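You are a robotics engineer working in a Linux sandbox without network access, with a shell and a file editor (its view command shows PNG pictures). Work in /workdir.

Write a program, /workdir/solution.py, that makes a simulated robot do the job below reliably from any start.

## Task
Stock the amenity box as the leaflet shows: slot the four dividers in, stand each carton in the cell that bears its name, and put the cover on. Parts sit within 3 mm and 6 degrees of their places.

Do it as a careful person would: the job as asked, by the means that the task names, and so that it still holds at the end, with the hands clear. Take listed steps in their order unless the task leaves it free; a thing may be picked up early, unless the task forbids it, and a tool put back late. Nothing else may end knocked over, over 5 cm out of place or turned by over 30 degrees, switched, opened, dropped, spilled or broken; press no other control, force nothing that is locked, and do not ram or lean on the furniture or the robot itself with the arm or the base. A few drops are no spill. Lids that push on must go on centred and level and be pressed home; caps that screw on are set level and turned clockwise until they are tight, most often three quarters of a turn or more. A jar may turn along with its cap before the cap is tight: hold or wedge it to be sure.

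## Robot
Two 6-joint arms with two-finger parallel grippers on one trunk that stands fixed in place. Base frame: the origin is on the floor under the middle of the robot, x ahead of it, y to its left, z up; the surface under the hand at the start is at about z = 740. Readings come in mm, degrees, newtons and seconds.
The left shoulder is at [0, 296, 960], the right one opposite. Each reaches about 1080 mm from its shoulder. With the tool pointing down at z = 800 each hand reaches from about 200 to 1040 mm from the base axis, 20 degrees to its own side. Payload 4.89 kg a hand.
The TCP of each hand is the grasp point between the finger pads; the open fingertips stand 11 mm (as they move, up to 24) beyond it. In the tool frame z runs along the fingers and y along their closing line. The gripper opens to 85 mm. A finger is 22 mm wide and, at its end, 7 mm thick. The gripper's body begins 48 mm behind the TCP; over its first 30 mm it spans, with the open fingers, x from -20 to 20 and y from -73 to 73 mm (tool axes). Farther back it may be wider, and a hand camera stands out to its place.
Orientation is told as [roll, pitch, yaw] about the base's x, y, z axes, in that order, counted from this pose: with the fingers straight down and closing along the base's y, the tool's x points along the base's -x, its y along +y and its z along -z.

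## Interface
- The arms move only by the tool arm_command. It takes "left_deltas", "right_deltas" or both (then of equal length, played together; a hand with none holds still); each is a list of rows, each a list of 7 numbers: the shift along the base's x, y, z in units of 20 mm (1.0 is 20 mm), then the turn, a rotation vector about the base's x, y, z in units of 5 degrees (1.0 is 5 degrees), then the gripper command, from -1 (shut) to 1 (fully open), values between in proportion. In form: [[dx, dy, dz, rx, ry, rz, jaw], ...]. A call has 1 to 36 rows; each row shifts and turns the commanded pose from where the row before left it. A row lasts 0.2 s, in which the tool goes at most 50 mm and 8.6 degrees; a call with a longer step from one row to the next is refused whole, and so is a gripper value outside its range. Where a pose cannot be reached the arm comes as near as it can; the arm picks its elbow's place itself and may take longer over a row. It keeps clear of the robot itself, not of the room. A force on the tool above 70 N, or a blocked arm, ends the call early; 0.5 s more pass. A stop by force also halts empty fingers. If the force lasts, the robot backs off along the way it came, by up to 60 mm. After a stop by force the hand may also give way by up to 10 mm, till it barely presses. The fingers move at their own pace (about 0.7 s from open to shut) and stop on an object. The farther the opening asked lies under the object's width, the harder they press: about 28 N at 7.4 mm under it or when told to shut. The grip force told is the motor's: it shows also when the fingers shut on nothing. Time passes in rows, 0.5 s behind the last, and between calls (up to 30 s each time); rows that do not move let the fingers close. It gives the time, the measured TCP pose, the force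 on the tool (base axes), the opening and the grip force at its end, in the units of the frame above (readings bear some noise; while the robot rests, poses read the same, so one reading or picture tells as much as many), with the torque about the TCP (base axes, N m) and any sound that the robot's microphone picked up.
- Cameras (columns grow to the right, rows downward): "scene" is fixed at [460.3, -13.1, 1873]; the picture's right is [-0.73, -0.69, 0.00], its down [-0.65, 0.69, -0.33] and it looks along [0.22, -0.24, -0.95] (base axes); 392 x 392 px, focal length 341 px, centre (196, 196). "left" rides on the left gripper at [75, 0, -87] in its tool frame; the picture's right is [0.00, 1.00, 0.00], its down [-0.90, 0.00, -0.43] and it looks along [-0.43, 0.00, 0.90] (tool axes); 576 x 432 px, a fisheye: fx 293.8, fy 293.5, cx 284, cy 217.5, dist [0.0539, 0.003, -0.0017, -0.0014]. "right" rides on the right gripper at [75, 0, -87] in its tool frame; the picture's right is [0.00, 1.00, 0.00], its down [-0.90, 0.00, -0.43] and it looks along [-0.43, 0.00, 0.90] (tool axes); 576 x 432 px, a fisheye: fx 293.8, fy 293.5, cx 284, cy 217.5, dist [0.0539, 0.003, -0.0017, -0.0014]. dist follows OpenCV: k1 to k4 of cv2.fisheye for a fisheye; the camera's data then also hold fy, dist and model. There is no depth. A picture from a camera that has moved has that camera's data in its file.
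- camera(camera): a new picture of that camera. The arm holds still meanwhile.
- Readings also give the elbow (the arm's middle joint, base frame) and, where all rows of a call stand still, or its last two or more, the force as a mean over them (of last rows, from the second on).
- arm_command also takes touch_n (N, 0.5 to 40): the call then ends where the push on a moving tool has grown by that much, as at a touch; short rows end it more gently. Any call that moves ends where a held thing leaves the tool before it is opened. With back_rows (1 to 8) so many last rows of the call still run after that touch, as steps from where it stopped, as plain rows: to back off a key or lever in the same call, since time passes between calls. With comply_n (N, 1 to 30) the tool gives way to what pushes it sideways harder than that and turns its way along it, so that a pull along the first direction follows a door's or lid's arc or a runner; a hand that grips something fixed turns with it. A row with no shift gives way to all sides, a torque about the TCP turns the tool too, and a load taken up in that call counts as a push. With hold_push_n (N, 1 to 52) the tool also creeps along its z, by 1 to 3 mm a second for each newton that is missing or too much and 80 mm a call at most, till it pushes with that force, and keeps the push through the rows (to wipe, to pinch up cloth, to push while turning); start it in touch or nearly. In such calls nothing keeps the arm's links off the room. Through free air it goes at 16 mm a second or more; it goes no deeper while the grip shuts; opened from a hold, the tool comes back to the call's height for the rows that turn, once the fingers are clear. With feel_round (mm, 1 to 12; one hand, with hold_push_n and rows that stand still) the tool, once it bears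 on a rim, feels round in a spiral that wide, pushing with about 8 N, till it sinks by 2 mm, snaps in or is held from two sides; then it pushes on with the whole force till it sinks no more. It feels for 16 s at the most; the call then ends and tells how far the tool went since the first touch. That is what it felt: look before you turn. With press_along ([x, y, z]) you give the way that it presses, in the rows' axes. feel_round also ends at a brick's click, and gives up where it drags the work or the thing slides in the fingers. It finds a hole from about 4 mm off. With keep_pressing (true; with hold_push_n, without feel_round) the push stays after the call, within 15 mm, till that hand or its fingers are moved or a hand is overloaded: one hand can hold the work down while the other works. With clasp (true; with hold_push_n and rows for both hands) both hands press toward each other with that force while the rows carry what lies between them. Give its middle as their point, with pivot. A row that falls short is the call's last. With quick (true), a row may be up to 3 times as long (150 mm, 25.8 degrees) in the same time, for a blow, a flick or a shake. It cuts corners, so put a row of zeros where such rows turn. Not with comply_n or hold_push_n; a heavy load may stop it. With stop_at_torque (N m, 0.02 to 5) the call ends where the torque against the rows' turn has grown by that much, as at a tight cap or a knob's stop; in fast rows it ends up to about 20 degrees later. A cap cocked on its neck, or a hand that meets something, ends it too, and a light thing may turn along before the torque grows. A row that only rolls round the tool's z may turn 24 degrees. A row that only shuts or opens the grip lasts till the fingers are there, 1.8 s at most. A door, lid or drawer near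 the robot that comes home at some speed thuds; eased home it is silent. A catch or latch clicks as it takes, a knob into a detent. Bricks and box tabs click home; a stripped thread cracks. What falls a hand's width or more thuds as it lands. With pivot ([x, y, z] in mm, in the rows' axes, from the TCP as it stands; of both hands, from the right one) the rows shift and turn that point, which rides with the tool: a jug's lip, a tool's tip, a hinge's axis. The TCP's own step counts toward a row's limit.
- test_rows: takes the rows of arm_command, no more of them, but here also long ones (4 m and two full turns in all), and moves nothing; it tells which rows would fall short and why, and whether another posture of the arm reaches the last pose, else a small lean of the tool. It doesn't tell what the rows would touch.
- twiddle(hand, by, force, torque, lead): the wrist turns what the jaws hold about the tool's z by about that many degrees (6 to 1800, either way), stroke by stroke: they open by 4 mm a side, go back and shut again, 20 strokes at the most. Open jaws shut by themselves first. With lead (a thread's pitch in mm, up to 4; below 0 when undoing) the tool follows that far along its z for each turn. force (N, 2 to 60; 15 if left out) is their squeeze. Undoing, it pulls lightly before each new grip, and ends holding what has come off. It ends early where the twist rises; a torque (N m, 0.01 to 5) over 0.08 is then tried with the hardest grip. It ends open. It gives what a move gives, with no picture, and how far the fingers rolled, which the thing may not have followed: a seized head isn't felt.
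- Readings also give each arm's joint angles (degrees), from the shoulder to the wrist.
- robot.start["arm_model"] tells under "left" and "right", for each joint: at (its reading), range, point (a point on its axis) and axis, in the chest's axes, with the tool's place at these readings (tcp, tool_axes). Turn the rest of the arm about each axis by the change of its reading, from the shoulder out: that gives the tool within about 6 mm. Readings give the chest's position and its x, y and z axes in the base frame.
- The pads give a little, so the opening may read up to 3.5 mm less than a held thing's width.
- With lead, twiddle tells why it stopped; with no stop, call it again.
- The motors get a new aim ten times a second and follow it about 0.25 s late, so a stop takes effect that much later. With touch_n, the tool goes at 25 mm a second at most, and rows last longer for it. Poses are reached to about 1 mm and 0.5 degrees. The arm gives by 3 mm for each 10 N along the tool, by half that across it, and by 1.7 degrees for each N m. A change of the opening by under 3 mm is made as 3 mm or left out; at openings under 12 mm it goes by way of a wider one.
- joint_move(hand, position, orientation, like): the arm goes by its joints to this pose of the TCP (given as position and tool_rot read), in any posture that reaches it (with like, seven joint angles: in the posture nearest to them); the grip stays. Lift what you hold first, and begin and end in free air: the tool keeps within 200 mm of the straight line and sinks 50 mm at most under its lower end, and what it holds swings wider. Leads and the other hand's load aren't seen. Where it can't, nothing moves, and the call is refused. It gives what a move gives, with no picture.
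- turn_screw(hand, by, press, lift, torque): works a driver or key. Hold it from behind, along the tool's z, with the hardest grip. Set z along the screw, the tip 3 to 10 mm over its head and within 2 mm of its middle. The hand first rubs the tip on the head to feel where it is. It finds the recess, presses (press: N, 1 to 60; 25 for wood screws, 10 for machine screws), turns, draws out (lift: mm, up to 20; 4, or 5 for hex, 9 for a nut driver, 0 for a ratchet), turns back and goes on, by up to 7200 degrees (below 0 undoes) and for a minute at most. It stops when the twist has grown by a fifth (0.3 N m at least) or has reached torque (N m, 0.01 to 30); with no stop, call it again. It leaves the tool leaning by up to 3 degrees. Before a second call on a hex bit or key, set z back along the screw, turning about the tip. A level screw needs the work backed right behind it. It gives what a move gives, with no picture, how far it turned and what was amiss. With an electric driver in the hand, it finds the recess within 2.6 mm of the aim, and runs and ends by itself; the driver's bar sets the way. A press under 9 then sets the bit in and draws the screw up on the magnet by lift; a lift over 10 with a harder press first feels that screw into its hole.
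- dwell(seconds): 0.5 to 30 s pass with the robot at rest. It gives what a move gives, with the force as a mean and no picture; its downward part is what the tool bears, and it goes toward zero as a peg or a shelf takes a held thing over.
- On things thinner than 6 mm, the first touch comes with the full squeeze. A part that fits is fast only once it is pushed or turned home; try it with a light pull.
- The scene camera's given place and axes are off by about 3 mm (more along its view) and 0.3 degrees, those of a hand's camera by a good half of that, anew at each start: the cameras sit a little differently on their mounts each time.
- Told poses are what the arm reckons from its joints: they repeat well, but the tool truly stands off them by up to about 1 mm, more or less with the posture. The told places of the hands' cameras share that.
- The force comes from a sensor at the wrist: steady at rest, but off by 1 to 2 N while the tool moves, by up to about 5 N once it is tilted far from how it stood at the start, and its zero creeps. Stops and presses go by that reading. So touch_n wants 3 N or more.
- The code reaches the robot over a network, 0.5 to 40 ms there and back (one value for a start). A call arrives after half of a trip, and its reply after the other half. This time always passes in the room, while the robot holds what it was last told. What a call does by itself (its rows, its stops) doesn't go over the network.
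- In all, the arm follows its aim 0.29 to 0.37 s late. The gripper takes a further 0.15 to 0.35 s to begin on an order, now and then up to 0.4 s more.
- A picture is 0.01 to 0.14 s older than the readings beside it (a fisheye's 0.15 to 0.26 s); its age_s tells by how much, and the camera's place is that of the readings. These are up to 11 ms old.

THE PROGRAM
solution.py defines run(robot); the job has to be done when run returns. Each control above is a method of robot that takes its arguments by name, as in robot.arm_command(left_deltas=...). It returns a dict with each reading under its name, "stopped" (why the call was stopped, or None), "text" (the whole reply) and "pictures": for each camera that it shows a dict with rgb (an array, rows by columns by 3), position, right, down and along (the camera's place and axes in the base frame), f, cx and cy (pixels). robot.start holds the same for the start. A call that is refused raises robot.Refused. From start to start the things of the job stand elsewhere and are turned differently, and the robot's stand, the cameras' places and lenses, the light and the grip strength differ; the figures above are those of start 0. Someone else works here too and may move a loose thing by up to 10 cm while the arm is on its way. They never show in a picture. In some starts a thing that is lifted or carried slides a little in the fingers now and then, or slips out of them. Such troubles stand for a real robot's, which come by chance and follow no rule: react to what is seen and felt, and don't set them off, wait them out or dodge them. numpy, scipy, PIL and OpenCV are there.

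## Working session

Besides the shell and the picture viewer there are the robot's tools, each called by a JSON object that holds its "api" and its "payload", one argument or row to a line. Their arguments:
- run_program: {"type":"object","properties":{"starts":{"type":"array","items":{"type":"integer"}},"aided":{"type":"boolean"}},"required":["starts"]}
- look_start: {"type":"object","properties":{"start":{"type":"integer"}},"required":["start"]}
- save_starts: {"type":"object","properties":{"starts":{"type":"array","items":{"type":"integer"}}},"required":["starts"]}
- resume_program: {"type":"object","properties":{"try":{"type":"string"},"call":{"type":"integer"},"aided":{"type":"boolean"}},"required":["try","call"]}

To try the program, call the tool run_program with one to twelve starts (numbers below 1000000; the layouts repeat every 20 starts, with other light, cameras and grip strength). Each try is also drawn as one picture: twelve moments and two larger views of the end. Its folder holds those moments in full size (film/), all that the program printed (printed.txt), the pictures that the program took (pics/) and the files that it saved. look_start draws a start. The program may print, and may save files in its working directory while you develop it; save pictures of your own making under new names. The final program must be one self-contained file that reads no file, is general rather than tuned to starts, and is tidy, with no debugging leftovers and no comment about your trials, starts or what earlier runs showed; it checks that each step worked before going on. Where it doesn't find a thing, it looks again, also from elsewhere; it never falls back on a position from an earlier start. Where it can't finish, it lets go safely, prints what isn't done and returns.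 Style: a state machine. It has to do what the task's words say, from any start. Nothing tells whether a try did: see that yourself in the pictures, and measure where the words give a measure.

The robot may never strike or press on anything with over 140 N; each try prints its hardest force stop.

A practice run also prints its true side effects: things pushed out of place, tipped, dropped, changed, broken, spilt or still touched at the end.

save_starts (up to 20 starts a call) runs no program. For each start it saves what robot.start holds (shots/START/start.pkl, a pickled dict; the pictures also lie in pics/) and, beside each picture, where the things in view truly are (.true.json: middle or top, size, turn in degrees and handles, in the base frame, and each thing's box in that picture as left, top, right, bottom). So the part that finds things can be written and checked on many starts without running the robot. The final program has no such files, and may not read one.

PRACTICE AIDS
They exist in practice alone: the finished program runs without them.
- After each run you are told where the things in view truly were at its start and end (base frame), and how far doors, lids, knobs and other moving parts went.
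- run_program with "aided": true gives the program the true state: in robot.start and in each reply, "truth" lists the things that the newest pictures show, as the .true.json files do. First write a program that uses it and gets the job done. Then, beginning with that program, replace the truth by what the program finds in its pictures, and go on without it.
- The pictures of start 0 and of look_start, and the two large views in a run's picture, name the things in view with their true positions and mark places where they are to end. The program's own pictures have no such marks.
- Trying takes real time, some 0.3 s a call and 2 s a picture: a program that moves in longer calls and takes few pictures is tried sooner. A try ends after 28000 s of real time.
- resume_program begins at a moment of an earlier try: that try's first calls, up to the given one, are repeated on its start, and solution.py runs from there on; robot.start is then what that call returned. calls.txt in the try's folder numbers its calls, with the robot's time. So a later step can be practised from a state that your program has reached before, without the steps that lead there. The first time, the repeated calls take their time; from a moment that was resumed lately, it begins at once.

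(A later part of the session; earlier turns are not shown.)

{"api": "run_program", "payload": {
  "starts": [6,10,13,16,17,18,19,22,23,24,25,26],
  "aided": true
}}

```text
start 6: the program crashed; ended at 8 s after 5 calls; force stops 0; side effects: none; picture: runs/015_start6/film.png
truly, at the start (base frame, mm): amenity box middle [759.0, 74.0, 755.0], turned 102.0 degrees; long divider middle [753.0, 466.0, 756.0], turned -9.0 degrees; short divider middle [740.0, 383.0, 756.0], turned -9.0 degrees; long divider middle [747.0, 424.0, 756.0], turned -9.0 degrees; short divider middle [733.0, 342.0, 756.0], turned -9.0 degrees; shower cap carton middle [662.0, -397.0, 757.0], turned 125.0 degrees; cotton buds carton middle [522.0, -452.0, 757.0], turned -111.0 degrees; shoe sponge carton middle [512.0, -304.0, 757.0], turned 21.0 degrees; dental kit carton middle [968.0, -210.0, 757.0], turned -104.0 degrees; dental kit carton middle [748.0, -190.0, 757.0], turned 47.0 degrees; comb carton middle [754.0, -387.0, 757.0], turned -69.0 degrees; sewing kit carton middle [595.0, -138.0, 757.0], turned -164.0 degrees; ear plugs carton middle [600.0, -325.0, 757.0], turned -78.0 degrees; hand cream carton middle [604.0, -204.0, 757.0], turned 39.0 degrees; bamboo cover middle [543.0, 89.0, 771.0], turned -89.0 degrees; divider stand middle [743.0, 404.0, 746.0], turned -99.0 degrees
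truly, at the end (base frame, mm): amenity box middle [759.0, 74.0, 755.0], turned 102.0 degrees; long divider middle [753.0, 466.0, 756.0], turned -9.0 degrees; short divider middle [740.0, 383.0, 756.0], turned -9.0 degrees; long divider middle [747.0, 424.0, 756.0], turned -9.0 degrees; short divider middle [733.0, 342.0, 756.0], turned -9.0 degrees; shower cap carton middle [662.0, -397.0, 757.0], turned 125.0 degrees; cotton buds carton middle [522.0, -452.0, 757.0], turned -111.0 degrees; shoe sponge carton middle [512.0, -304.0, 757.0], turned 21.0 degrees; dental kit carton middle [968.0, -210.0, 757.0], turned -104.0 degrees; dental kit carton middle [748.0, -190.0, 757.0], turned 47.0 degrees; comb carton middle [754.0, -387.0, 757.0], turned -69.0 degrees; sewing kit carton middle [595.0, -138.0, 757.0], turned -164.0 degrees; ear plugs carton middle [600.0, -325.0, 757.0], turned -78.0 degrees; hand cream carton middle [604.0, -204.0, 757.0], turned 39.0 degrees; bamboo cover middle [543.0, 89.0, 771.0], turned -89.0 degrees; divider stand middle [743.0, 404.0, 746.0], turned -99.0 degrees
Traceback (most recent call last):
  File "solution.py", line 1360, in run
    _run0(_Spy(robot))
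    ~~~~~^^^^^^^^^^^^^
  File "solution.py", line 1283, in run
    Job(robot).run()
    ~~~~~~~~~~~~~~^^
  File "solution.py", line 956, in run
    state = getattr(self, f"on_{state.name.lower()}")()
  File "solution.py", line 1299, in w
    nxt = fn(self)
  File "solution.py", line 1081, in on_survey
    views += self.overview(outlooks)
             ~~~~~~~~~~~~~^^^^^^^^^^
  File "solution.py", line 1058, in overview
    arm.calibrate(own)
    ~~~~~~~~~~~~~^^^^^
  File "solution.py", line 706, in calibrate
    fit = fit_edges([view], fingertips_shape(), view.hand, (4, 4, 4, 0.01, 0.01, 0.01),
  File "solution.py", line 1327, in fit_edges
    r = _fit0(views, shape, guess, leeway, others, reaches)
  File "solution.py", line 585, in fit_edges
    points, pixels, normals, colours = edges_in_view(view, shape, where, others)
                                       ~~~~~~~~~~~~~^^^^^^^^^^^^^^^^^^^^^^^^^^^^
  File "solution.py", line 544, in edges_in_view
    seen[seen] = ~hidden(view.eye, points[seen], [(shape, where), *others])
                  ~~~~~~^^^^^^^^^^^^^^^^^^^^^^^^^^^^^^^^^^^^^^^^^^^^^^^^^^^
  File "solution.py", line 376, in hidden
    bounds = np.array(shape.blocks) + [[0.3], [-0.3]] - (eye - where[:3, 3]) @ where[:3, :3]
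             ~~~~~~~~~~~~~~~~~~~~~~~~~~~~~~~~~~~~~~~~~^~~~~~~~~~~~~~~~~~~~~~~~~~~~~~~~~~~~~~
ValueError: operands could not be broadcast together with shapes (2,0) (3,)

start 10: the program crashed; ended at 9 s after 5 calls; force stops 0; side effects: none; picture: runs/015_start10/film.png
truly, at the start (base frame, mm): amenity box middle [695.0, 51.0, 755.0], turned -85.0 degrees; long divider middle [585.0, 442.0, 756.0], turned -28.0 degrees; short divider middle [545.0, 368.0, 756.0], turned -28.0 degrees; long divider middle [565.0, 405.0, 756.0], turned -28.0 degrees; short divider middle [525.0, 331.0, 756.0], turned -28.0 degrees; shower cap carton middle [554.0, -102.0, 757.0], turned -81.0 degrees; cotton buds carton middle [443.0, -172.0, 757.0], turned 167.0 degrees; shoe sponge carton middle [467.0, -476.0, 757.0], turned -156.0 degrees; dental kit carton middle [872.0, -232.0, 757.0], turned -138.0 degrees; dental kit carton middle [770.0, -222.0, 757.0], turned -89.0 degrees; comb carton middle [464.0, -240.0, 757.0], turned 18.0 degrees; sewing kit carton middle [572.0, -327.0, 757.0], turned -117.0 degrees; ear plugs carton middle [606.0, -171.0, 757.0], turned 20.0 degrees; hand cream carton middle [388.0, -326.0, 757.0], turned -142.0 degrees; bamboo cover middle [450.0, 39.0, 771.0], turned -92.0 degrees; divider stand middle [555.0, 386.0, 746.0], turned -118.0 degrees
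truly, at the end (base frame, mm): amenity box middle [695.0, 51.0, 755.0], turned -85.0 degrees; long divider middle [585.0, 442.0, 756.0], turned -28.0 degrees; short divider middle [545.0, 368.0, 756.0], turned -28.0 degrees; long divider middle [565.0, 405.0, 756.0], turned -28.0 degrees; short divider middle [525.0, 331.0, 756.0], turned -28.0 degrees; shower cap carton middle [554.0, -102.0, 757.0], turned -81.0 degrees; cotton buds carton middle [443.0, -172.0, 757.0], turned 167.0 degrees; shoe sponge carton middle [467.0, -476.0, 757.0], turned -156.0 degrees; dental kit carton middle [872.0, -232.0, 757.0], turned -138.0 degrees; dental kit carton middle [770.0, -222.0, 757.0], turned -89.0 degrees; comb carton middle [464.0, -240.0, 757.0], turned 18.0 degrees; sewing kit carton middle [572.0, -327.0, 757.0], turned -117.0 degrees; ear plugs carton middle [606.0, -171.0, 757.0], turned 20.0 degrees; hand cream carton middle [388.0, -326.0, 757.0], turned -142.0 degrees; bamboo cover middle [450.0, 39.0, 771.0], turned -92.0 degrees; leaflet middle [944.0, 97.0, 873.0], turned -91.0 degrees
Traceback (most recent call last):
  File "solution.py", line 1360, in run
    _run0(_Spy(robot))
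    ~~~~~^^^^^^^^^^^^^
  File "solution.py", line 1283, in run
    Job(robot).run()
    ~~~~~~~~~~~~~~^^
  File "solution.py", line 956, in run
    state = getattr(self, f"on_{state.name.lower()}")()
  File "solution.py", line 1299, in w
    nxt = fn(self)
  File "solution.py", line 1081, in on_survey
    views += self.overview(outlooks)
             ~~~~~~~~~~~~~^^^^^^^^^^
  File "solution.py", line 1058, in overview
    arm.calibrate(own)
    ~~~~~~~~~~~~~^^^^^
  File "solution.py", line 706, in calibrate
    fit = fit_edges([view], fingertips_shape(), view.hand, (4, 4, 4, 0.01, 0.01, 0.01),
  File "solution.py", line 1327, in fit_edges
    r = _fit0(views, shape, guess, leeway, others, reaches)
  File "solution.py", line 585, in fit_edges
    points, pixels, normals, colours = edges_in_view(view, shape, where, others)
                                       ~~~~~~~~~~~~~^^^^^^^^^^^^^^^^^^^^^^^^^^^^
  File "solution.py", line 544, in edges_in_view
    seen[seen] = ~hidden(view.eye, points[seen], [(shape, where), *others])
                  ~~~~~~^^^^^^^^^^^^^^^^^^^^^^^^^^^^^^^^^^^^^^^^^^^^^^^^^^^
  File "solution.py", line 376, in hidden
    bounds = np.array(shape.blocks) + [[0.3], [-0.3]] - (eye - where[:3, 3]) @ where[:3, :3]
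             ~~~~~~~~~~~~~~~~~~~~~~~~~~~~~~~~~~~~~~~~~^~~~~~~~~~~~~~~~~~~~~~~~~~~~~~~~~~~~~~
ValueError: operands could not be broadcast together with shapes (2,0) (3,)

start 13: the program crashed; ended at 8 s after 5 calls; force stops 0; side effects: none; picture: runs/015_start13/film.png
truly, at the start (base frame, mm): amenity box middle [706.0, -47.0, 755.0], turned -92.0 degrees; long divider middle [732.0, 300.0, 756.0], turned -2.0 degrees; short divider middle [729.0, 216.0, 756.0], turned -2.0 degrees; long divider middle [731.0, 258.0, 756.0], turned -2.0 degrees; short divider middle [728.0, 174.0, 756.0], turned -2.0 degrees; shower cap carton middle [545.0, -489.0, 757.0], turned -109.0 degrees; cotton buds carton middle [427.0, -289.0, 757.0], turned -52.0 degrees; shoe sponge carton middle [841.0, -201.0, 757.0], turned 66.0 degrees; dental kit carton middle [612.0, -344.0, 757.0], turned -87.0 degrees; dental kit carton middle [892.0, -328.0, 757.0], turned -28.0 degrees; comb carton middle [751.0, -389.0, 757.0], turned -67.0 degrees; sewing kit carton middle [496.0, -240.0, 757.0], turned 173.0 degrees; ear plugs carton middle [612.0, -515.0, 757.0], turned -2.0 degrees; hand cream carton middle [477.0, -368.0, 757.0], turned -146.0 degrees; bamboo cover middle [503.0, -22.0, 771.0], turned -93.0 degrees; divider stand middle [730.0, 237.0, 746.0], turned -92.0 degrees
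truly, at the end (base frame, mm): amenity box middle [706.0, -47.0, 755.0], turned -92.0 degrees; long divider middle [732.0, 300.0, 756.0], turned -2.0 degrees; short divider middle [729.0, 216.0, 756.0], turned -2.0 degrees; long divider middle [731.0, 258.0, 756.0], turned -2.0 degrees; short divider middle [728.0, 174.0, 756.0], turned -2.0 degrees; shower cap carton middle [545.0, -489.0, 757.0], turned -109.0 degrees; cotton buds carton middle [427.0, -289.0, 757.0], turned -52.0 degrees; shoe sponge carton middle [841.0, -201.0, 757.0], turned 66.0 degrees; dental kit carton middle [612.0, -344.0, 757.0], turned -87.0 degrees; dental kit carton middle [892.0, -328.0, 757.0], turned -28.0 degrees; comb carton middle [751.0, -389.0, 757.0], turned -67.0 degrees; sewing kit carton middle [496.0, -240.0, 757.0], turned 173.0 degrees; ear plugs carton middle [612.0, -515.0, 757.0], turned -2.0 degrees; hand cream carton middle [477.0, -368.0, 757.0], turned -146.0 degrees; bamboo cover middle [503.0, -22.0, 771.0], turned -93.0 degrees; divider stand middle [730.0, 237.0, 746.0], turned -92.0 degrees
Traceback (most recent call last):
  File "solution.py", line 1360, in run
    _run0(_Spy(robot))
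    ~~~~~^^^^^^^^^^^^^
  File "solution.py", line 1283, in run
    Job(robot).run()
    ~~~~~~~~~~~~~~^^
  File "solution.py", line 956, in run
    state = getattr(self, f"on_{state.name.lower()}")()
  File "solution.py", line 1299, in w
    nxt = fn(self)
  File "solution.py", line 1081, in on_survey
    views += self.overview(outlooks)
             ~~~~~~~~~~~~~^^^^^^^^^^
  File "solution.py", line 1058, in overview
    arm.calibrate(own)
    ~~~~~~~~~~~~~^^^^^
  File "solution.py", line 706, in calibrate
    fit = fit_edges([view], fingertips_shape(), view.hand, (4, 4, 4, 0.01, 0.01, 0.01),
  File "solution.py", line 1327, in fit_edges
    r = _fit0(views, shape, guess, leeway, others, reaches)
  File "solution.py", line 585, in fit_edges
    points, pixels, normals, colours = edges_in_view(view, shape, where, others)
                                       ~~~~~~~~~~~~~^^^^^^^^^^^^^^^^^^^^^^^^^^^^
  File "solution.py", line 544, in edges_in_view
    seen[seen] = ~hidden(view.eye, points[seen], [(shape, where), *others])
                  ~~~~~~^^^^^^^^^^^^^^^^^^^^^^^^^^^^^^^^^^^^^^^^^^^^^^^^^^^
  File "solution.py", line 376, in hidden
    bounds = np.array(shape.blocks) + [[0.3], [-0.3]] - (eye - where[:3, 3]) @ where[:3, :3]
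             ~~~~~~~~~~~~~~~~~~~~~~~~~~~~~~~~~~~~~~~~~^~~~~~~~~~~~~~~~~~~~~~~~~~~~~~~~~~~~~~
ValueError: operands could not be broadcast together with shapes (2,0) (3,)

start 16: the program crashed; ended at 8 s after 5 calls; force stops 0; side effects: none; picture: runs/015_start16/film.png
truly, at the start (base frame, mm): amenity box middle [763.0, 80.0, 755.0], turned -77.0 degrees; long divider middle [715.0, 497.0, 756.0], turned 9.0 degrees; short divider middle [728.0, 414.0, 756.0], turned 9.0 degrees; long divider middle [722.0, 455.0, 756.0], turned 9.0 degrees; short divider middle [734.0, 372.0, 756.0], turned 9.0 degrees; shower cap carton middle [685.0, -146.0, 757.0], turned -112.0 degrees; cotton buds carton middle [668.0, -332.0, 757.0], turned 50.0 degrees; shoe sponge carton middle [548.0, -124.0, 757.0], turned -61.0 degrees; dental kit carton middle [598.0, -280.0, 757.0], turned 90.0 degrees; dental kit carton middle [909.0, -220.0, 757.0], turned 126.0 degrees; comb carton middle [755.0, -227.0, 757.0], turned -88.0 degrees; sewing kit carton middle [588.0, -420.0, 757.0], turned -98.0 degrees; ear plugs carton middle [516.0, -376.0, 757.0], turned -6.0 degrees; hand cream carton middle [529.0, -221.0, 757.0], turned 165.0 degrees; bamboo cover middle [560.0, 102.0, 771.0], turned -86.0 degrees; divider stand middle [725.0, 435.0, 746.0], turned -81.0 degrees
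truly, at the end (base frame, mm): amenity box middle [763.0, 80.0, 755.0], turned -77.0 degrees; long divider middle [715.0, 497.0, 756.0], turned 9.0 degrees; short divider middle [728.0, 414.0, 756.0], turned 9.0 degrees; long divider middle [722.0, 455.0, 756.0], turned 9.0 degrees; short divider middle [734.0, 372.0, 756.0], turned 9.0 degrees; shower cap carton middle [685.0, -146.0, 757.0], turned -112.0 degrees; cotton buds carton middle [668.0, -332.0, 757.0], turned 50.0 degrees; shoe sponge carton middle [548.0, -124.0, 757.0], turned -61.0 degrees; dental kit carton middle [598.0, -280.0, 757.0], turned 90.0 degrees; dental kit carton middle [909.0, -220.0, 757.0], turned 126.0 degrees; comb carton middle [755.0, -227.0, 757.0], turned -88.0 degrees; sewing kit carton middle [588.0, -420.0, 757.0], turned -98.0 degrees; ear plugs carton middle [516.0, -376.0, 757.0], turned -6.0 degrees; hand cream carton middle [529.0, -221.0, 757.0], turned 165.0 degrees; bamboo cover middle [560.0, 102.0, 771.0], turned -86.0 degrees; divider stand middle [725.0, 435.0, 746.0], turned -81.0 degrees
Traceback (most recent call last):
  File "solution.py", line 1360, in run
    _run0(_Spy(robot))
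    ~~~~~^^^^^^^^^^^^^
  File "solution.py", line 1283, in run
    Job(robot).run()
    ~~~~~~~~~~~~~~^^
  File "solution.py", line 956, in run
    state = getattr(self, f"on_{state.name.lower()}")()
  File "solution.py", line 1299, in w
    nxt = fn(self)
  File "solution.py", line 1081, in on_survey
    views += self.overview(outlooks)
             ~~~~~~~~~~~~~^^^^^^^^^^
  File "solution.py", line 1058, in overview
    arm.calibrate(own)
    ~~~~~~~~~~~~~^^^^^
  File "solution.py", line 706, in calibrate
    fit = fit_edges([view], fingertips_shape(), view.hand, (4, 4, 4, 0.01, 0.01, 0.01),
  File "solution.py", line 1327, in fit_edges
    r = _fit0(views, shape, guess, leeway, others, reaches)
  File "solution.py", line 585, in fit_edges
    points, pixels, normals, colours = edges_in_view(view, shape, where, others)
                                       ~~~~~~~~~~~~~^^^^^^^^^^^^^^^^^^^^^^^^^^^^
  File "solution.py", line 544, in edges_in_view
    seen[seen] = ~hidden(view.eye, points[seen], [(shape, where), *others])
                  ~~~~~~^^^^^^^^^^^^^^^^^^^^^^^^^^^^^^^^^^^^^^^^^^^^^^^^^^^
  File "solution.py", line 376, in hidden
    bounds = np.array(shape.blocks) + [[0.3], [-0.3]] - (eye - where[:3, 3]) @ where[:3, :3]
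             ~~~~~~~~~~~~~~~~~~~~~~~~~~~~~~~~~~~~~~~~~^~~~~~~~~~~~~~~~~~~~~~~~~~~~~~~~~~~~~~
ValueError: operands could not be broadcast together with shapes (2,0) (3,)

start 17: the program crashed; ended at 8 s after 5 calls; force stops 0; side effects: none; picture: runs/015_start17/film.png
truly, at the start (base frame, mm): amenity box middle [729.0, -40.0, 755.0], turned -93.0 degrees; long divider middle [626.0, 332.0, 756.0], turned 19.0 degrees; short divider middle [654.0, 253.0, 756.0], turned 19.0 degrees; long divider middle [640.0, 292.0, 756.0], turned 19.0 degrees; short divider middle [668.0, 213.0, 756.0], turned 19.0 degrees; shower cap carton middle [490.0, -248.0, 757.0], turned -31.0 degrees; cotton buds carton middle [487.0, -426.0, 757.0], turned -58.0 degrees; shoe sponge carton middle [687.0, -559.0, 757.0], turned -8.0 degrees; dental kit carton middle [654.0, -321.0, 757.0], turned 94.0 degrees; dental kit carton middle [776.0, -385.0, 757.0], turned 109.0 degrees; comb carton middle [711.0, -349.0, 757.0], turned -90.0 degrees; sewing kit carton middle [584.0, -388.0, 757.0], turned 10.0 degrees; ear plugs carton middle [637.0, -453.0, 757.0], turned 65.0 degrees; hand cream carton middle [567.0, -486.0, 757.0], turned -2.0 degrees; bamboo cover middle [550.0, -21.0, 771.0], turned -85.0 degrees; divider stand middle [647.0, 273.0, 746.0], turned -71.0 degrees
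truly, at the end (base frame, mm): amenity box middle [729.0, -40.0, 755.0], turned -93.0 degrees; long divider middle [626.0, 332.0, 756.0], turned 19.0 degrees; short divider middle [654.0, 253.0, 756.0], turned 19.0 degrees; long divider middle [640.0, 292.0, 756.0], turned 19.0 degrees; short divider middle [668.0, 213.0, 756.0], turned 19.0 degrees; shower cap carton middle [490.0, -248.0, 757.0], turned -31.0 degrees; cotton buds carton middle [487.0, -426.0, 757.0], turned -58.0 degrees; shoe sponge carton middle [687.0, -559.0, 757.0], turned -8.0 degrees; dental kit carton middle [654.0, -321.0, 757.0], turned 94.0 degrees; dental kit carton middle [776.0, -385.0, 757.0], turned 109.0 degrees; comb carton middle [711.0, -349.0, 757.0], turned -90.0 degrees; sewing kit carton middle [584.0, -388.0, 757.0], turned 10.0 degrees; ear plugs carton middle [637.0, -453.0, 757.0], turned 65.0 degrees; hand cream carton middle [567.0, -486.0, 757.0], turned -2.0 degrees; bamboo cover middle [550.0, -21.0, 771.0], turned -85.0 degrees; divider stand middle [647.0, 273.0, 746.0], turned -71.0 degrees
Traceback (most recent call last):
  File "solution.py", line 1360, in run
    _run0(_Spy(robot))
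    ~~~~~^^^^^^^^^^^^^
  File "solution.py", line 1283, in run
    Job(robot).run()
    ~~~~~~~~~~~~~~^^
  File "solution.py", line 956, in run
    state = getattr(self, f"on_{state.name.lower()}")()
  File "solution.py", line 1299, in w
    nxt = fn(self)
  File "solution.py", line 1081, in on_survey
    views += self.overview(outlooks)
             ~~~~~~~~~~~~~^^^^^^^^^^
  File "solution.py", line 1058, in overview
    arm.calibrate(own)
    ~~~~~~~~~~~~~^^^^^
  File "solution.py", line 706, in calibrate
    fit = fit_edges([view], fingertips_shape(), view.hand, (4, 4, 4, 0.01, 0.01, 0.01),
  File "solution.py", line 1327, in fit_edges
    r = _fit0(views, shape, guess, leeway, others, reaches)
  File "solution.py", line 585, in fit_edges
    points, pixels, normals, colours = edges_in_view(view, shape, where, others)
                                       ~~~~~~~~~~~~~^^^^^^^^^^^^^^^^^^^^^^^^^^^^
  File "solution.py", line 544, in edges_in_view
    seen[seen] = ~hidden(view.eye, points[seen], [(shape, where), *others])
                  ~~~~~~^^^^^^^^^^^^^^^^^^^^^^^^^^^^^^^^^^^^^^^^^^^^^^^^^^^
  File "solution.py", line 376, in hidden
    bounds = np.array(shape.blocks) + [[0.3], [-0.3]] - (eye - where[:3, 3]) @ where[:3, :3]
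             ~~~~~~~~~~~~~~~~~~~~~~~~~~~~~~~~~~~~~~~~~^~~~~~~~~~~~~~~~~~~~~~~~~~~~~~~~~~~~~~
ValueError: operands could not be broadcast together with shapes (2,0) (3,)

start 18: the program crashed; ended at 8 s after 5 calls; force stops 0; side effects: none; picture: runs/015_start18/film.png
truly, at the start (base frame, mm): amenity box middle [769.0, -112.0, 755.0], turned -89.0 degrees; long divider middle [760.0, 277.0, 756.0], turned -18.0 degrees; short divider middle [734.0, 197.0, 756.0], turned -18.0 degrees; long divider middle [747.0, 237.0, 756.0], turned -18.0 degrees; short divider middle [721.0, 158.0, 756.0], turned -18.0 degrees; shower cap carton middle [607.0, -383.0, 757.0], turned -107.0 degrees; cotton buds carton middle [543.0, -446.0, 757.0], turned -122.0 degrees; shoe sponge carton middle [780.0, -592.0, 757.0], turned -56.0 degrees; dental kit carton middle [710.0, -412.0, 757.0], turned -120.0 degrees; dental kit carton middle [907.0, -472.0, 757.0], turned 41.0 degrees; comb carton middle [793.0, -427.0, 757.0], turned -87.0 degrees; sewing kit carton middle [587.0, -536.0, 757.0], turned -164.0 degrees; ear plugs carton middle [901.0, -113.0, 757.0], turned 28.0 degrees; hand cream carton middle [635.0, -622.0, 757.0], turned 132.0 degrees; bamboo cover middle [597.0, -91.0, 771.0], turned -92.0 degrees; divider stand middle [740.0, 217.0, 746.0], turned -108.0 degrees
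truly, at the end (base frame, mm): amenity box middle [769.0, -112.0, 755.0], turned -89.0 degrees; long divider middle [760.0, 277.0, 756.0], turned -18.0 degrees; short divider middle [734.0, 197.0, 756.0], turned -18.0 degrees; long divider middle [747.0, 237.0, 756.0], turned -18.0 degrees; short divider middle [721.0, 158.0, 756.0], turned -18.0 degrees; shower cap carton middle [607.0, -383.0, 757.0], turned -107.0 degrees; cotton buds carton middle [543.0, -446.0, 757.0], turned -122.0 degrees; shoe sponge carton middle [780.0, -592.0, 757.0], turned -56.0 degrees; dental kit carton middle [710.0, -412.0, 757.0], turned -120.0 degrees; dental kit carton middle [907.0, -472.0, 757.0], turned 41.0 degrees; comb carton middle [793.0, -427.0, 757.0], turned -87.0 degrees; sewing kit carton middle [587.0, -536.0, 757.0], turned -164.0 degrees; ear plugs carton middle [901.0, -113.0, 757.0], turned 28.0 degrees; hand cream carton middle [635.0, -622.0, 757.0], turned 132.0 degrees; bamboo cover middle [597.0, -91.0, 771.0], turned -92.0 degrees; divider stand middle [740.0, 217.0, 746.0], turned -108.0 degrees
Traceback (most recent call last):
  File "solution.py", line 1360, in run
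    _run0(_Spy(robot))
    ~~~~~^^^^^^^^^^^^^
  File "solution.py", line 1283, in run
    Job(robot).run()
    ~~~~~~~~~~~~~~^^
  File "solution.py", line 956, in run
    state = getattr(self, f"on_{state.name.lower()}")()
  File "solution.py", line 1299, in w
    nxt = fn(self)
  File "solution.py", line 1081, in on_survey
    views += self.overview(outlooks)
             ~~~~~~~~~~~~~^^^^^^^^^^
  File "solution.py", line 1058, in overview
    arm.calibrate(own)
    ~~~~~~~~~~~~~^^^^^
  File "solution.py", line 706, in calibrate
    fit = fit_edges([view], fingertips_shape(), view.hand, (4, 4, 4, 0.01, 0.01, 0.01),
  File "solution.py", line 1327, in fit_edges
    r = _fit0(views, shape, guess, leeway, others, reaches)
  File "solution.py", line 585, in fit_edges
    points, pixels, normals, colours = edges_in_view(view, shape, where, others)
                                       ~~~~~~~~~~~~~^^^^^^^^^^^^^^^^^^^^^^^^^^^^
  File "solution.py", line 544, in edges_in_view
    seen[seen] = ~hidden(view.eye, points[seen], [(shape, where), *others])
                  ~~~~~~^^^^^^^^^^^^^^^^^^^^^^^^^^^^^^^^^^^^^^^^^^^^^^^^^^^
  File "solution.py", line 376, in hidden
    bounds = np.array(shape.blocks) + [[0.3], [-0.3]] - (eye - where[:3, 3]) @ where[:3, :3]
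             ~~~~~~~~~~~~~~~~~~~~~~~~~~~~~~~~~~~~~~~~~^~~~~~~~~~~~~~~~~~~~~~~~~~~~~~~~~~~~~~
ValueError: operands could not be broadcast together with shapes (2,0) (3,)

start 19: the program crashed; ended at 8 s after 5 calls; force stops 0; side effects: none; picture: runs/015_start19/film.png
truly, at the start (base frame, mm): amenity box middle [763.0, -58.0, 755.0], turned -96.0 degrees; long divider middle [764.0, 357.0, 756.0], turned 25.0 degrees; short divider middle [800.0, 280.0, 756.0], turned 25.0 degrees; long divider middle [782.0, 319.0, 756.0], turned 25.0 degrees; short divider middle [817.0, 242.0, 756.0], turned 25.0 degrees; shower cap carton middle [753.0, -508.0, 757.0], turned 13.0 degrees; cotton buds carton middle [510.0, -355.0, 757.0], turned -20.0 degrees; shoe sponge carton middle [698.0, -596.0, 757.0], turned 13.0 degrees; dental kit carton middle [593.0, -349.0, 757.0], turned -99.0 degrees; dental kit carton middle [848.0, -400.0, 757.0], turned -90.0 degrees; comb carton middle [747.0, -388.0, 757.0], turned -85.0 degrees; sewing kit carton middle [657.0, -446.0, 757.0], turned -77.0 degrees; ear plugs carton middle [493.0, -492.0, 757.0], turned 112.0 degrees; hand cream carton middle [843.0, -278.0, 757.0], turned 26.0 degrees; bamboo cover middle [565.0, -52.0, 771.0], turned -94.0 degrees; divider stand middle [791.0, 300.0, 746.0], turned -65.0 degrees
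truly, at the end (base frame, mm): amenity box middle [763.0, -58.0, 755.0], turned -96.0 degrees; long divider middle [764.0, 357.0, 756.0], turned 25.0 degrees; short divider middle [800.0, 280.0, 756.0], turned 25.0 degrees; long divider middle [782.0, 319.0, 756.0], turned 25.0 degrees; short divider middle [817.0, 242.0, 756.0], turned 25.0 degrees; shower cap carton middle [753.0, -508.0, 757.0], turned 13.0 degrees; cotton buds carton middle [510.0, -355.0, 757.0], turned -20.0 degrees; shoe sponge carton middle [698.0, -596.0, 757.0], turned 13.0 degrees; dental kit carton middle [593.0, -349.0, 757.0], turned -99.0 degrees; dental kit carton middle [848.0, -400.0, 757.0], turned -90.0 degrees; comb carton middle [747.0, -388.0, 757.0], turned -85.0 degrees; sewing kit carton middle [657.0, -446.0, 757.0], turned -77.0 degrees; ear plugs carton middle [493.0, -492.0, 757.0], turned 112.0 degrees; hand cream carton middle [843.0, -278.0, 757.0], turned 26.0 degrees; bamboo cover middle [565.0, -52.0, 771.0], turned -94.0 degrees; divider stand middle [791.0, 300.0, 746.0], turned -65.0 degrees
Traceback (most recent call last):
  File "solution.py", line 1360, in run
    _run0(_Spy(robot))
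    ~~~~~^^^^^^^^^^^^^
  File "solution.py", line 1283, in run
    Job(robot).run()
    ~~~~~~~~~~~~~~^^
  File "solution.py", line 956, in run
    state = getattr(self, f"on_{state.name.lower()}")()
  File "solution.py", line 1299, in w
    nxt = fn(self)
  File "solution.py", line 1081, in on_survey
    views += self.overview(outlooks)
             ~~~~~~~~~~~~~^^^^^^^^^^
  File "solution.py", line 1058, in overview
    arm.calibrate(own)
    ~~~~~~~~~~~~~^^^^^
  File "solution.py", line 706, in calibrate
    fit = fit_edges([view], fingertips_shape(), view.hand, (4, 4, 4, 0.01, 0.01, 0.01),
  File "solution.py", line 1327, in fit_edges
    r = _fit0(views, shape, guess, leeway, others, reaches)
  File "solution.py", line 585, in fit_edges
    points, pixels, normals, colours = edges_in_view(view, shape, where, others)
                                       ~~~~~~~~~~~~~^^^^^^^^^^^^^^^^^^^^^^^^^^^^
  File "solution.py", line 544, in edges_in_view
    seen[seen] = ~hidden(view.eye, points[seen], [(shape, where), *others])
                  ~~~~~~^^^^^^^^^^^^^^^^^^^^^^^^^^^^^^^^^^^^^^^^^^^^^^^^^^^
  File "solution.py", line 376, in hidden
    bounds = np.array(shape.blocks) + [[0.3], [-0.3]] - (eye - where[:3, 3]) @ where[:3, :3]
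             ~~~~~~~~~~~~~~~~~~~~~~~~~~~~~~~~~~~~~~~~~^~~~~~~~~~~~~~~~~~~~~~~~~~~~~~~~~~~~~~
ValueError: operands could not be broadcast together with shapes (2,0) (3,)

start 22: the program crashed; ended at 8 s after 5 calls; force stops 0; side effects: none; picture: runs/015_start22/film.png
truly, at the start (base frame, mm): amenity box middle [780.0, -91.0, 755.0], turned -91.0 degrees; long divider middle [714.0, 292.0, 756.0], turned 14.0 degrees; short divider middle [734.0, 210.0, 756.0], turned 14.0 degrees; long divider middle [724.0, 251.0, 756.0], turned 14.0 degrees; short divider middle [744.0, 169.0, 756.0], turned 14.0 degrees; shower cap carton middle [997.0, -355.0, 757.0], turned -77.0 degrees; cotton buds carton middle [534.0, -423.0, 757.0], turned -30.0 degrees; shoe sponge carton middle [643.0, -520.0, 757.0], turned -75.0 degrees; dental kit carton middle [722.0, -368.0, 757.0], turned -81.0 degrees; dental kit carton middle [890.0, -431.0, 757.0], turned -99.0 degrees; comb carton middle [816.0, -385.0, 757.0], turned -90.0 degrees; sewing kit carton middle [605.0, -445.0, 757.0], turned 95.0 degrees; ear plugs carton middle [556.0, -316.0, 757.0], turned 176.0 degrees; hand cream carton middle [726.0, -539.0, 757.0], turned -173.0 degrees; bamboo cover middle [614.0, -99.0, 771.0], turned -91.0 degrees; divider stand middle [729.0, 230.0, 746.0], turned -76.0 degrees
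truly, at the end (base frame, mm): amenity box middle [780.0, -91.0, 755.0], turned -91.0 degrees; long divider middle [714.0, 292.0, 756.0], turned 14.0 degrees; short divider middle [734.0, 210.0, 756.0], turned 14.0 degrees; long divider middle [724.0, 251.0, 756.0], turned 14.0 degrees; short divider middle [744.0, 169.0, 756.0], turned 14.0 degrees; shower cap carton middle [997.0, -355.0, 757.0], turned -77.0 degrees; cotton buds carton middle [534.0, -423.0, 757.0], turned -30.0 degrees; shoe sponge carton middle [643.0, -520.0, 757.0], turned -75.0 degrees; dental kit carton middle [722.0, -368.0, 757.0], turned -81.0 degrees; dental kit carton middle [890.0, -431.0, 757.0], turned -99.0 degrees; comb carton middle [816.0, -385.0, 757.0], turned -90.0 degrees; sewing kit carton middle [605.0, -445.0, 757.0], turned 95.0 degrees; ear plugs carton middle [556.0, -316.0, 757.0], turned 176.0 degrees; hand cream carton middle [726.0, -539.0, 757.0], turned -173.0 degrees; bamboo cover middle [614.0, -99.0, 771.0], turned -91.0 degrees; divider stand middle [729.0, 230.0, 746.0], turned -76.0 degrees
Traceback (most recent call last):
  File "solution.py", line 1360, in run
    _run0(_Spy(robot))
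    ~~~~~^^^^^^^^^^^^^
  File "solution.py", line 1283, in run
    Job(robot).run()
    ~~~~~~~~~~~~~~^^
  File "solution.py", line 956, in run
    state = getattr(self, f"on_{state.name.lower()}")()
  File "solution.py", line 1299, in w
    nxt = fn(self)
  File "solution.py", line 1081, in on_survey
    views += self.overview(outlooks)
             ~~~~~~~~~~~~~^^^^^^^^^^
  File "solution.py", line 1058, in overview
    arm.calibrate(own)
    ~~~~~~~~~~~~~^^^^^
  File "solution.py", line 706, in calibrate
    fit = fit_edges([view], fingertips_shape(), view.hand, (4, 4, 4, 0.01, 0.01, 0.01),
  File "solution.py", line 1327, in fit_edges
    r = _fit0(views, shape, guess, leeway, others, reaches)
  File "solution.py", line 585, in fit_edges
    points, pixels, normals, colours = edges_in_view(view, shape, where, others)
                                       ~~~~~~~~~~~~~^^^^^^^^^^^^^^^^^^^^^^^^^^^^
  File "solution.py", line 544, in edges_in_view
    seen[seen] = ~hidden(view.eye, points[seen], [(shape, where), *others])
                  ~~~~~~^^^^^^^^^^^^^^^^^^^^^^^^^^^^^^^^^^^^^^^^^^^^^^^^^^^
  File "solution.py", line 376, in hidden
    bounds = np.array(shape.blocks) + [[0.3], [-0.3]] - (eye - where[:3, 3]) @ where[:3, :3]
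             ~~~~~~~~~~~~~~~~~~~~~~~~~~~~~~~~~~~~~~~~~^~~~~~~~~~~~~~~~~~~~~~~~~~~~~~~~~~~~~~
ValueError: operands could not be broadcast together with shapes (2,0) (3,)

start 23: the program crashed; ended at 8 s after 5 calls; force stops 0; side effects: none; picture: runs/015_start23/film.png
truly, at the start (base frame, mm): amenity box middle [590.0, -50.0, 755.0], turned -90.0 degrees; long divider middle [500.0, 302.0, 756.0], turned -2.0 degrees; short divider middle [497.0, 218.0, 756.0], turned -2.0 degrees; long divider middle [498.0, 260.0, 756.0], turned -2.0 degrees; short divider middle [496.0, 177.0, 756.0], turned -2.0 degrees; shower cap carton middle [627.0, -250.0, 757.0], turned -9.0 degrees; cotton buds carton middle [360.0, -480.0, 757.0], turned 4.0 degrees; shoe sponge carton middle [394.0, -389.0, 757.0], turned -76.0 degrees; dental kit carton middle [404.0, -278.0, 757.0], turned -6.0 degrees; dental kit carton middle [722.0, -143.0, 757.0], turned 86.0 degrees; comb carton middle [553.0, -367.0, 757.0], turned 33.0 degrees; sewing kit carton middle [438.0, -519.0, 757.0], turned -103.0 degrees; ear plugs carton middle [743.0, -288.0, 757.0], turned 2.0 degrees; hand cream carton middle [732.0, -474.0, 757.0], turned 49.0 degrees; bamboo cover middle [422.0, -31.0, 771.0], turned -95.0 degrees; divider stand middle [498.0, 239.0, 746.0], turned -92.0 degrees
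truly, at the end (base frame, mm): amenity box middle [590.0, -50.0, 755.0], turned -90.0 degrees; long divider middle [500.0, 302.0, 756.0], turned -2.0 degrees; short divider middle [497.0, 218.0, 756.0], turned -2.0 degrees; long divider middle [498.0, 260.0, 756.0], turned -2.0 degrees; short divider middle [496.0, 177.0, 756.0], turned -2.0 degrees; shower cap carton middle [627.0, -250.0, 757.0], turned -9.0 degrees; cotton buds carton middle [360.0, -480.0, 757.0], turned 4.0 degrees; shoe sponge carton middle [394.0, -389.0, 757.0], turned -76.0 degrees; dental kit carton middle [404.0, -278.0, 757.0], turned -6.0 degrees; dental kit carton middle [722.0, -143.0, 757.0], turned 86.0 degrees; comb carton middle [553.0, -367.0, 757.0], turned 33.0 degrees; sewing kit carton middle [438.0, -519.0, 757.0], turned -103.0 degrees; ear plugs carton middle [743.0, -288.0, 757.0], turned 2.0 degrees; hand cream carton middle [732.0, -474.0, 757.0], turned 49.0 degrees; bamboo cover middle [422.0, -31.0, 771.0], turned -95.0 degrees; divider stand middle [498.0, 239.0, 746.0], turned -92.0 degrees
Traceback (most recent call last):
  File "solution.py", line 1360, in run
    _run0(_Spy(robot))
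    ~~~~~^^^^^^^^^^^^^
  File "solution.py", line 1283, in run
    Job(robot).run()
    ~~~~~~~~~~~~~~^^
  File "solution.py", line 956, in run
    state = getattr(self, f"on_{state.name.lower()}")()
  File "solution.py", line 1299, in w
    nxt = fn(self)
  File "solution.py", line 1081, in on_survey
    views += self.overview(outlooks)
             ~~~~~~~~~~~~~^^^^^^^^^^
  File "solution.py", line 1058, in overview
    arm.calibrate(own)
    ~~~~~~~~~~~~~^^^^^
  File "solution.py", line 706, in calibrate
    fit = fit_edges([view], fingertips_shape(), view.hand, (4, 4, 4, 0.01, 0.01, 0.01),
  File "solution.py", line 1327, in fit_edges
    r = _fit0(views, shape, guess, leeway, others, reaches)
  File "solution.py", line 585, in fit_edges
    points, pixels, normals, colours = edges_in_view(view, shape, where, others)
                                       ~~~~~~~~~~~~~^^^^^^^^^^^^^^^^^^^^^^^^^^^^
  File "solution.py", line 544, in edges_in_view
    seen[seen] = ~hidden(view.eye, points[seen], [(shape, where), *others])
                  ~~~~~~^^^^^^^^^^^^^^^^^^^^^^^^^^^^^^^^^^^^^^^^^^^^^^^^^^^
  File "solution.py", line 376, in hidden
    bounds = np.array(shape.blocks) + [[0.3], [-0.3]] - (eye - where[:3, 3]) @ where[:3, :3]
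             ~~~~~~~~~~~~~~~~~~~~~~~~~~~~~~~~~~~~~~~~~^~~~~~~~~~~~~~~~~~~~~~~~~~~~~~~~~~~~~~
ValueError: operands could not be broadcast together with shapes (2,0) (3,)

start 24: the program crashed; ended at 8 s after 5 calls; force stops 0; side effects: none; picture: runs/015_start24/film.png
truly, at the start (base frame, mm): amenity box middle [794.0, -4.0, 755.0], turned -91.0 degrees; long divider middle [675.0, 353.0, 756.0], turned 23.0 degrees; short divider middle [707.0, 275.0, 756.0], turned 23.0 degrees; long divider middle [691.0, 314.0, 756.0], turned 23.0 degrees; short divider middle [723.0, 237.0, 756.0], turned 23.0 degrees; shower cap carton middle [608.0, -255.0, 757.0], turned 82.0 degrees; cotton buds carton middle [966.0, -247.0, 757.0], turned -87.0 degrees; shoe sponge carton middle [674.0, -255.0, 757.0], turned -90.0 degrees; dental kit carton middle [949.0, -394.0, 757.0], turned -59.0 degrees; dental kit carton middle [851.0, -409.0, 757.0], turned 100.0 degrees; comb carton middle [910.0, -83.0, 757.0], turned 92.0 degrees; sewing kit carton middle [642.0, -360.0, 757.0], turned 144.0 degrees; ear plugs carton middle [753.0, -411.0, 757.0], turned 113.0 degrees; hand cream carton middle [667.0, -547.0, 757.0], turned -141.0 degrees; bamboo cover middle [602.0, 1.0, 771.0], turned -94.0 degrees; divider stand middle [699.0, 295.0, 746.0], turned -67.0 degrees
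truly, at the end (base frame, mm): amenity box middle [794.0, -4.0, 755.0], turned -91.0 degrees; long divider middle [675.0, 353.0, 756.0], turned 23.0 degrees; short divider middle [707.0, 275.0, 756.0], turned 23.0 degrees; long divider middle [691.0, 314.0, 756.0], turned 23.0 degrees; short divider middle [723.0, 237.0, 756.0], turned 23.0 degrees; shower cap carton middle [608.0, -255.0, 757.0], turned 82.0 degrees; cotton buds carton middle [966.0, -247.0, 757.0], turned -87.0 degrees; shoe sponge carton middle [674.0, -255.0, 757.0], turned -90.0 degrees; dental kit carton middle [949.0, -394.0, 757.0], turned -59.0 degrees; dental kit carton middle [851.0, -409.0, 757.0], turned 100.0 degrees; comb carton middle [910.0, -83.0, 757.0], turned 92.0 degrees; sewing kit carton middle [642.0, -360.0, 757.0], turned 144.0 degrees; ear plugs carton middle [753.0, -411.0, 757.0], turned 113.0 degrees; hand cream carton middle [667.0, -547.0, 757.0], turned -141.0 degrees; bamboo cover middle [602.0, 1.0, 771.0], turned -94.0 degrees; divider stand middle [699.0, 295.0, 746.0], turned -67.0 degrees
Traceback (most recent call last):
  File "solution.py", line 1360, in run
    _run0(_Spy(robot))
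    ~~~~~^^^^^^^^^^^^^
  File "solution.py", line 1283, in run
    Job(robot).run()
    ~~~~~~~~~~~~~~^^
  File "solution.py", line 956, in run
    state = getattr(self, f"on_{state.name.lower()}")()
  File "solution.py", line 1299, in w
    nxt = fn(self)
  File "solution.py", line 1081, in on_survey
    views += self.overview(outlooks)
             ~~~~~~~~~~~~~^^^^^^^^^^
  File "solution.py", line 1058, in overview
    arm.calibrate(own)
    ~~~~~~~~~~~~~^^^^^
  File "solution.py", line 706, in calibrate
    fit = fit_edges([view], fingertips_shape(), view.hand, (4, 4, 4, 0.01, 0.01, 0.01),
  File "solution.py", line 1327, in fit_edges
    r = _fit0(views, shape, guess, leeway, others, reaches)
  File "solution.py", line 585, in fit_edges
    points, pixels, normals, colours = edges_in_view(view, shape, where, others)
                                       ~~~~~~~~~~~~~^^^^^^^^^^^^^^^^^^^^^^^^^^^^
  File "solution.py", line 544, in edges_in_view
    seen[seen] = ~hidden(view.eye, points[seen], [(shape, where), *others])
                  ~~~~~~^^^^^^^^^^^^^^^^^^^^^^^^^^^^^^^^^^^^^^^^^^^^^^^^^^^
  File "solution.py", line 376, in hidden
    bounds = np.array(shape.blocks) + [[0.3], [-0.3]] - (eye - where[:3, 3]) @ where[:3, :3]
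             ~~~~~~~~~~~~~~~~~~~~~~~~~~~~~~~~~~~~~~~~~^~~~~~~~~~~~~~~~~~~~~~~~~~~~~~~~~~~~~~
ValueError: operands could not be broadcast together with shapes (2,0) (3,)

start 25: the program crashed; ended at 8 s after 5 calls; force stops 0; side effects: none; picture: runs/015_start25/film.png
truly, at the start (base frame, mm): amenity box middle [739.0, 92.0, 755.0], turned -93.0 degrees; long divider middle [778.0, 515.0, 756.0], turned 3.0 degrees; short divider middle [782.0, 431.0, 756.0], turned 3.0 degrees; long divider middle [780.0, 473.0, 756.0], turned 3.0 degrees; short divider middle [784.0, 389.0, 756.0], turned 3.0 degrees; shower cap carton middle [869.0, 12.0, 757.0], turned -164.0 degrees; cotton buds carton middle [577.0, -324.0, 757.0], turned -78.0 degrees; shoe sponge carton middle [560.0, -435.0, 757.0], turned 60.0 degrees; dental kit carton middle [738.0, -405.0, 757.0], turned 53.0 degrees; dental kit carton middle [881.0, -224.0, 757.0], turned 82.0 degrees; comb carton middle [742.0, -244.0, 757.0], turned -170.0 degrees; sewing kit carton middle [504.0, -309.0, 757.0], turned -148.0 degrees; ear plugs carton middle [594.0, -203.0, 757.0], turned -43.0 degrees; hand cream carton middle [484.0, -116.0, 757.0], turned -72.0 degrees; bamboo cover middle [535.0, 171.0, 771.0], turned -90.0 degrees
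truly, at the end (base frame, mm): amenity box middle [739.0, 92.0, 755.0], turned -93.0 degrees; long divider middle [778.0, 515.0, 756.0], turned 3.0 degrees; short divider middle [782.0, 431.0, 756.0], turned 3.0 degrees; long divider middle [780.0, 473.0, 756.0], turned 3.0 degrees; short divider middle [784.0, 389.0, 756.0], turned 3.0 degrees; shower cap carton middle [869.0, 12.0, 757.0], turned -164.0 degrees; cotton buds carton middle [577.0, -324.0, 757.0], turned -78.0 degrees; shoe sponge carton middle [560.0, -435.0, 757.0], turned 60.0 degrees; dental kit carton middle [738.0, -405.0, 757.0], turned 53.0 degrees; dental kit carton middle [881.0, -224.0, 757.0], turned 82.0 degrees; comb carton middle [742.0, -244.0, 757.0], turned -170.0 degrees; sewing kit carton middle [504.0, -309.0, 757.0], turned -148.0 degrees; ear plugs carton middle [594.0, -203.0, 757.0], turned -43.0 degrees; hand cream carton middle [484.0, -116.0, 757.0], turned -72.0 degrees; bamboo cover middle [535.0, 171.0, 771.0], turned -90.0 degrees; divider stand middle [781.0, 452.0, 746.0], turned -87.0 degrees
Traceback (most recent call last):
  File "solution.py", line 1360, in run
    _run0(_Spy(robot))
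    ~~~~~^^^^^^^^^^^^^
  File "solution.py", line 1283, in run
    Job(robot).run()
    ~~~~~~~~~~~~~~^^
  File "solution.py", line 956, in run
    state = getattr(self, f"on_{state.name.lower()}")()
  File "solution.py", line 1299, in w
    nxt = fn(self)
  File "solution.py", line 1081, in on_survey
    views += self.overview(outlooks)
             ~~~~~~~~~~~~~^^^^^^^^^^
  File "solution.py", line 1058, in overview
    arm.calibrate(own)
    ~~~~~~~~~~~~~^^^^^
  File "solution.py", line 706, in calibrate
    fit = fit_edges([view], fingertips_shape(), view.hand, (4, 4, 4, 0.01, 0.01, 0.01),
  File "solution.py", line 1327, in fit_edges
    r = _fit0(views, shape, guess, leeway, others, reaches)
  File "solution.py", line 585, in fit_edges
    points, pixels, normals, colours = edges_in_view(view, shape, where, others)
                                       ~~~~~~~~~~~~~^^^^^^^^^^^^^^^^^^^^^^^^^^^^
  File "solution.py", line 544, in edges_in_view
    seen[seen] = ~hidden(view.eye, points[seen], [(shape, where), *others])
                  ~~~~~~^^^^^^^^^^^^^^^^^^^^^^^^^^^^^^^^^^^^^^^^^^^^^^^^^^^
  File "solution.py", line 376, in hidden
    bounds = np.array(shape.blocks) + [[0.3], [-0.3]] - (eye - where[:3, 3]) @ where[:3, :3]
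             ~~~~~~~~~~~~~~~~~~~~~~~~~~~~~~~~~~~~~~~~~^~~~~~~~~~~~~~~~~~~~~~~~~~~~~~~~~~~~~~
ValueError: operands could not be broadcast together with shapes (2,0) (3,)

start 26: the program crashed; ended at 8 s after 5 calls; force stops 0; side effects: none; picture: runs/015_start26/film.png
truly, at the start (base frame, mm): amenity box middle [759.0, 74.0, 755.0], turned 102.0 degrees; long divider middle [754.0, 466.0, 756.0], turned -9.0 degrees; short divider middle [740.0, 383.0, 756.0], turned -9.0 degrees; long divider middle [747.0, 424.0, 756.0], turned -9.0 degrees; short divider middle [733.0, 341.0, 756.0], turned -9.0 degrees; shower cap carton middle [662.0, -397.0, 757.0], turned 125.0 degrees; cotton buds carton middle [522.0, -452.0, 757.0], turned -111.0 degrees; shoe sponge carton middle [512.0, -304.0, 757.0], turned 21.0 degrees; dental kit carton middle [968.0, -210.0, 757.0], turned -104.0 degrees; dental kit carton middle [748.0, -190.0, 757.0], turned 47.0 degrees; comb carton middle [754.0, -387.0, 757.0], turned -69.0 degrees; sewing kit carton middle [595.0, -138.0, 757.0], turned -164.0 degrees; ear plugs carton middle [600.0, -326.0, 757.0], turned -78.0 degrees; hand cream carton middle [604.0, -205.0, 757.0], turned 39.0 degrees; bamboo cover middle [543.0, 89.0, 771.0], turned -89.0 degrees; divider stand middle [743.0, 404.0, 746.0], turned -99.0 degrees
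truly, at the end (base frame, mm): amenity box middle [759.0, 74.0, 755.0], turned 102.0 degrees; long divider middle [754.0, 466.0, 756.0], turned -9.0 degrees; short divider middle [740.0, 383.0, 756.0], turned -9.0 degrees; long divider middle [747.0, 424.0, 756.0], turned -9.0 degrees; short divider middle [733.0, 341.0, 756.0], turned -9.0 degrees; shower cap carton middle [662.0, -397.0, 757.0], turned 125.0 degrees; cotton buds carton middle [522.0, -452.0, 757.0], turned -111.0 degrees; shoe sponge carton middle [512.0, -304.0, 757.0], turned 21.0 degrees; dental kit carton middle [968.0, -210.0, 757.0], turned -104.0 degrees; dental kit carton middle [748.0, -190.0, 757.0], turned 47.0 degrees; comb carton middle [754.0, -387.0, 757.0], turned -69.0 degrees; sewing kit carton middle [595.0, -138.0, 757.0], turned -164.0 degrees; ear plugs carton middle [600.0, -326.0, 757.0], turned -78.0 degrees; hand cream carton middle [604.0, -205.0, 757.0], turned 39.0 degrees; bamboo cover middle [543.0, 89.0, 771.0], turned -89.0 degrees; divider stand middle [743.0, 404.0, 746.0], turned -99.0 degrees
Traceback (most recent call last):
  File "solution.py", line 1360, in run
    _run0(_Spy(robot))
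    ~~~~~^^^^^^^^^^^^^
  File "solution.py", line 1283, in run
    Job(robot).run()
    ~~~~~~~~~~~~~~^^
  File "solution.py", line 956, in run
    state = getattr(self, f"on_{state.name.lower()}")()
  File "solution.py", line 1299, in w
    nxt = fn(self)
  File "solution.py", line 1081, in on_survey
    views += self.overview(outlooks)
             ~~~~~~~~~~~~~^^^^^^^^^^
  File "solution.py", line 1058, in overview
    arm.calibrate(own)
    ~~~~~~~~~~~~~^^^^^
  File "solution.py", line 706, in calibrate
    fit = fit_edges([view], fingertips_shape(), view.hand, (4, 4, 4, 0.01, 0.01, 0.01),
  File "solution.py", line 1327, in fit_edges
    r = _fit0(views, shape, guess, leeway, others, reaches)
  File "solution.py", line 585, in fit_edges
    points, pixels, normals, colours = edges_in_view(view, shape, where, others)
                                       ~~~~~~~~~~~~~^^^^^^^^^^^^^^^^^^^^^^^^^^^^
  File "solution.py", line 544, in edges_in_view
    seen[seen] = ~hidden(view.eye, points[seen], [(shape, where), *others])
                  ~~~~~~^^^^^^^^^^^^^^^^^^^^^^^^^^^^^^^^^^^^^^^^^^^^^^^^^^^
  File "solution.py", line 376, in hidden
    bounds = np.array(shape.blocks) + [[0.3], [-0.3]] - (eye - where[:3, 3]) @ where[:3, :3]
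             ~~~~~~~~~~~~~~~~~~~~~~~~~~~~~~~~~~~~~~~~~^~~~~~~~~~~~~~~~~~~~~~~~~~~~~~~~~~~~~~
ValueError: operands could not be broadcast together with shapes (2,0) (3,)
```

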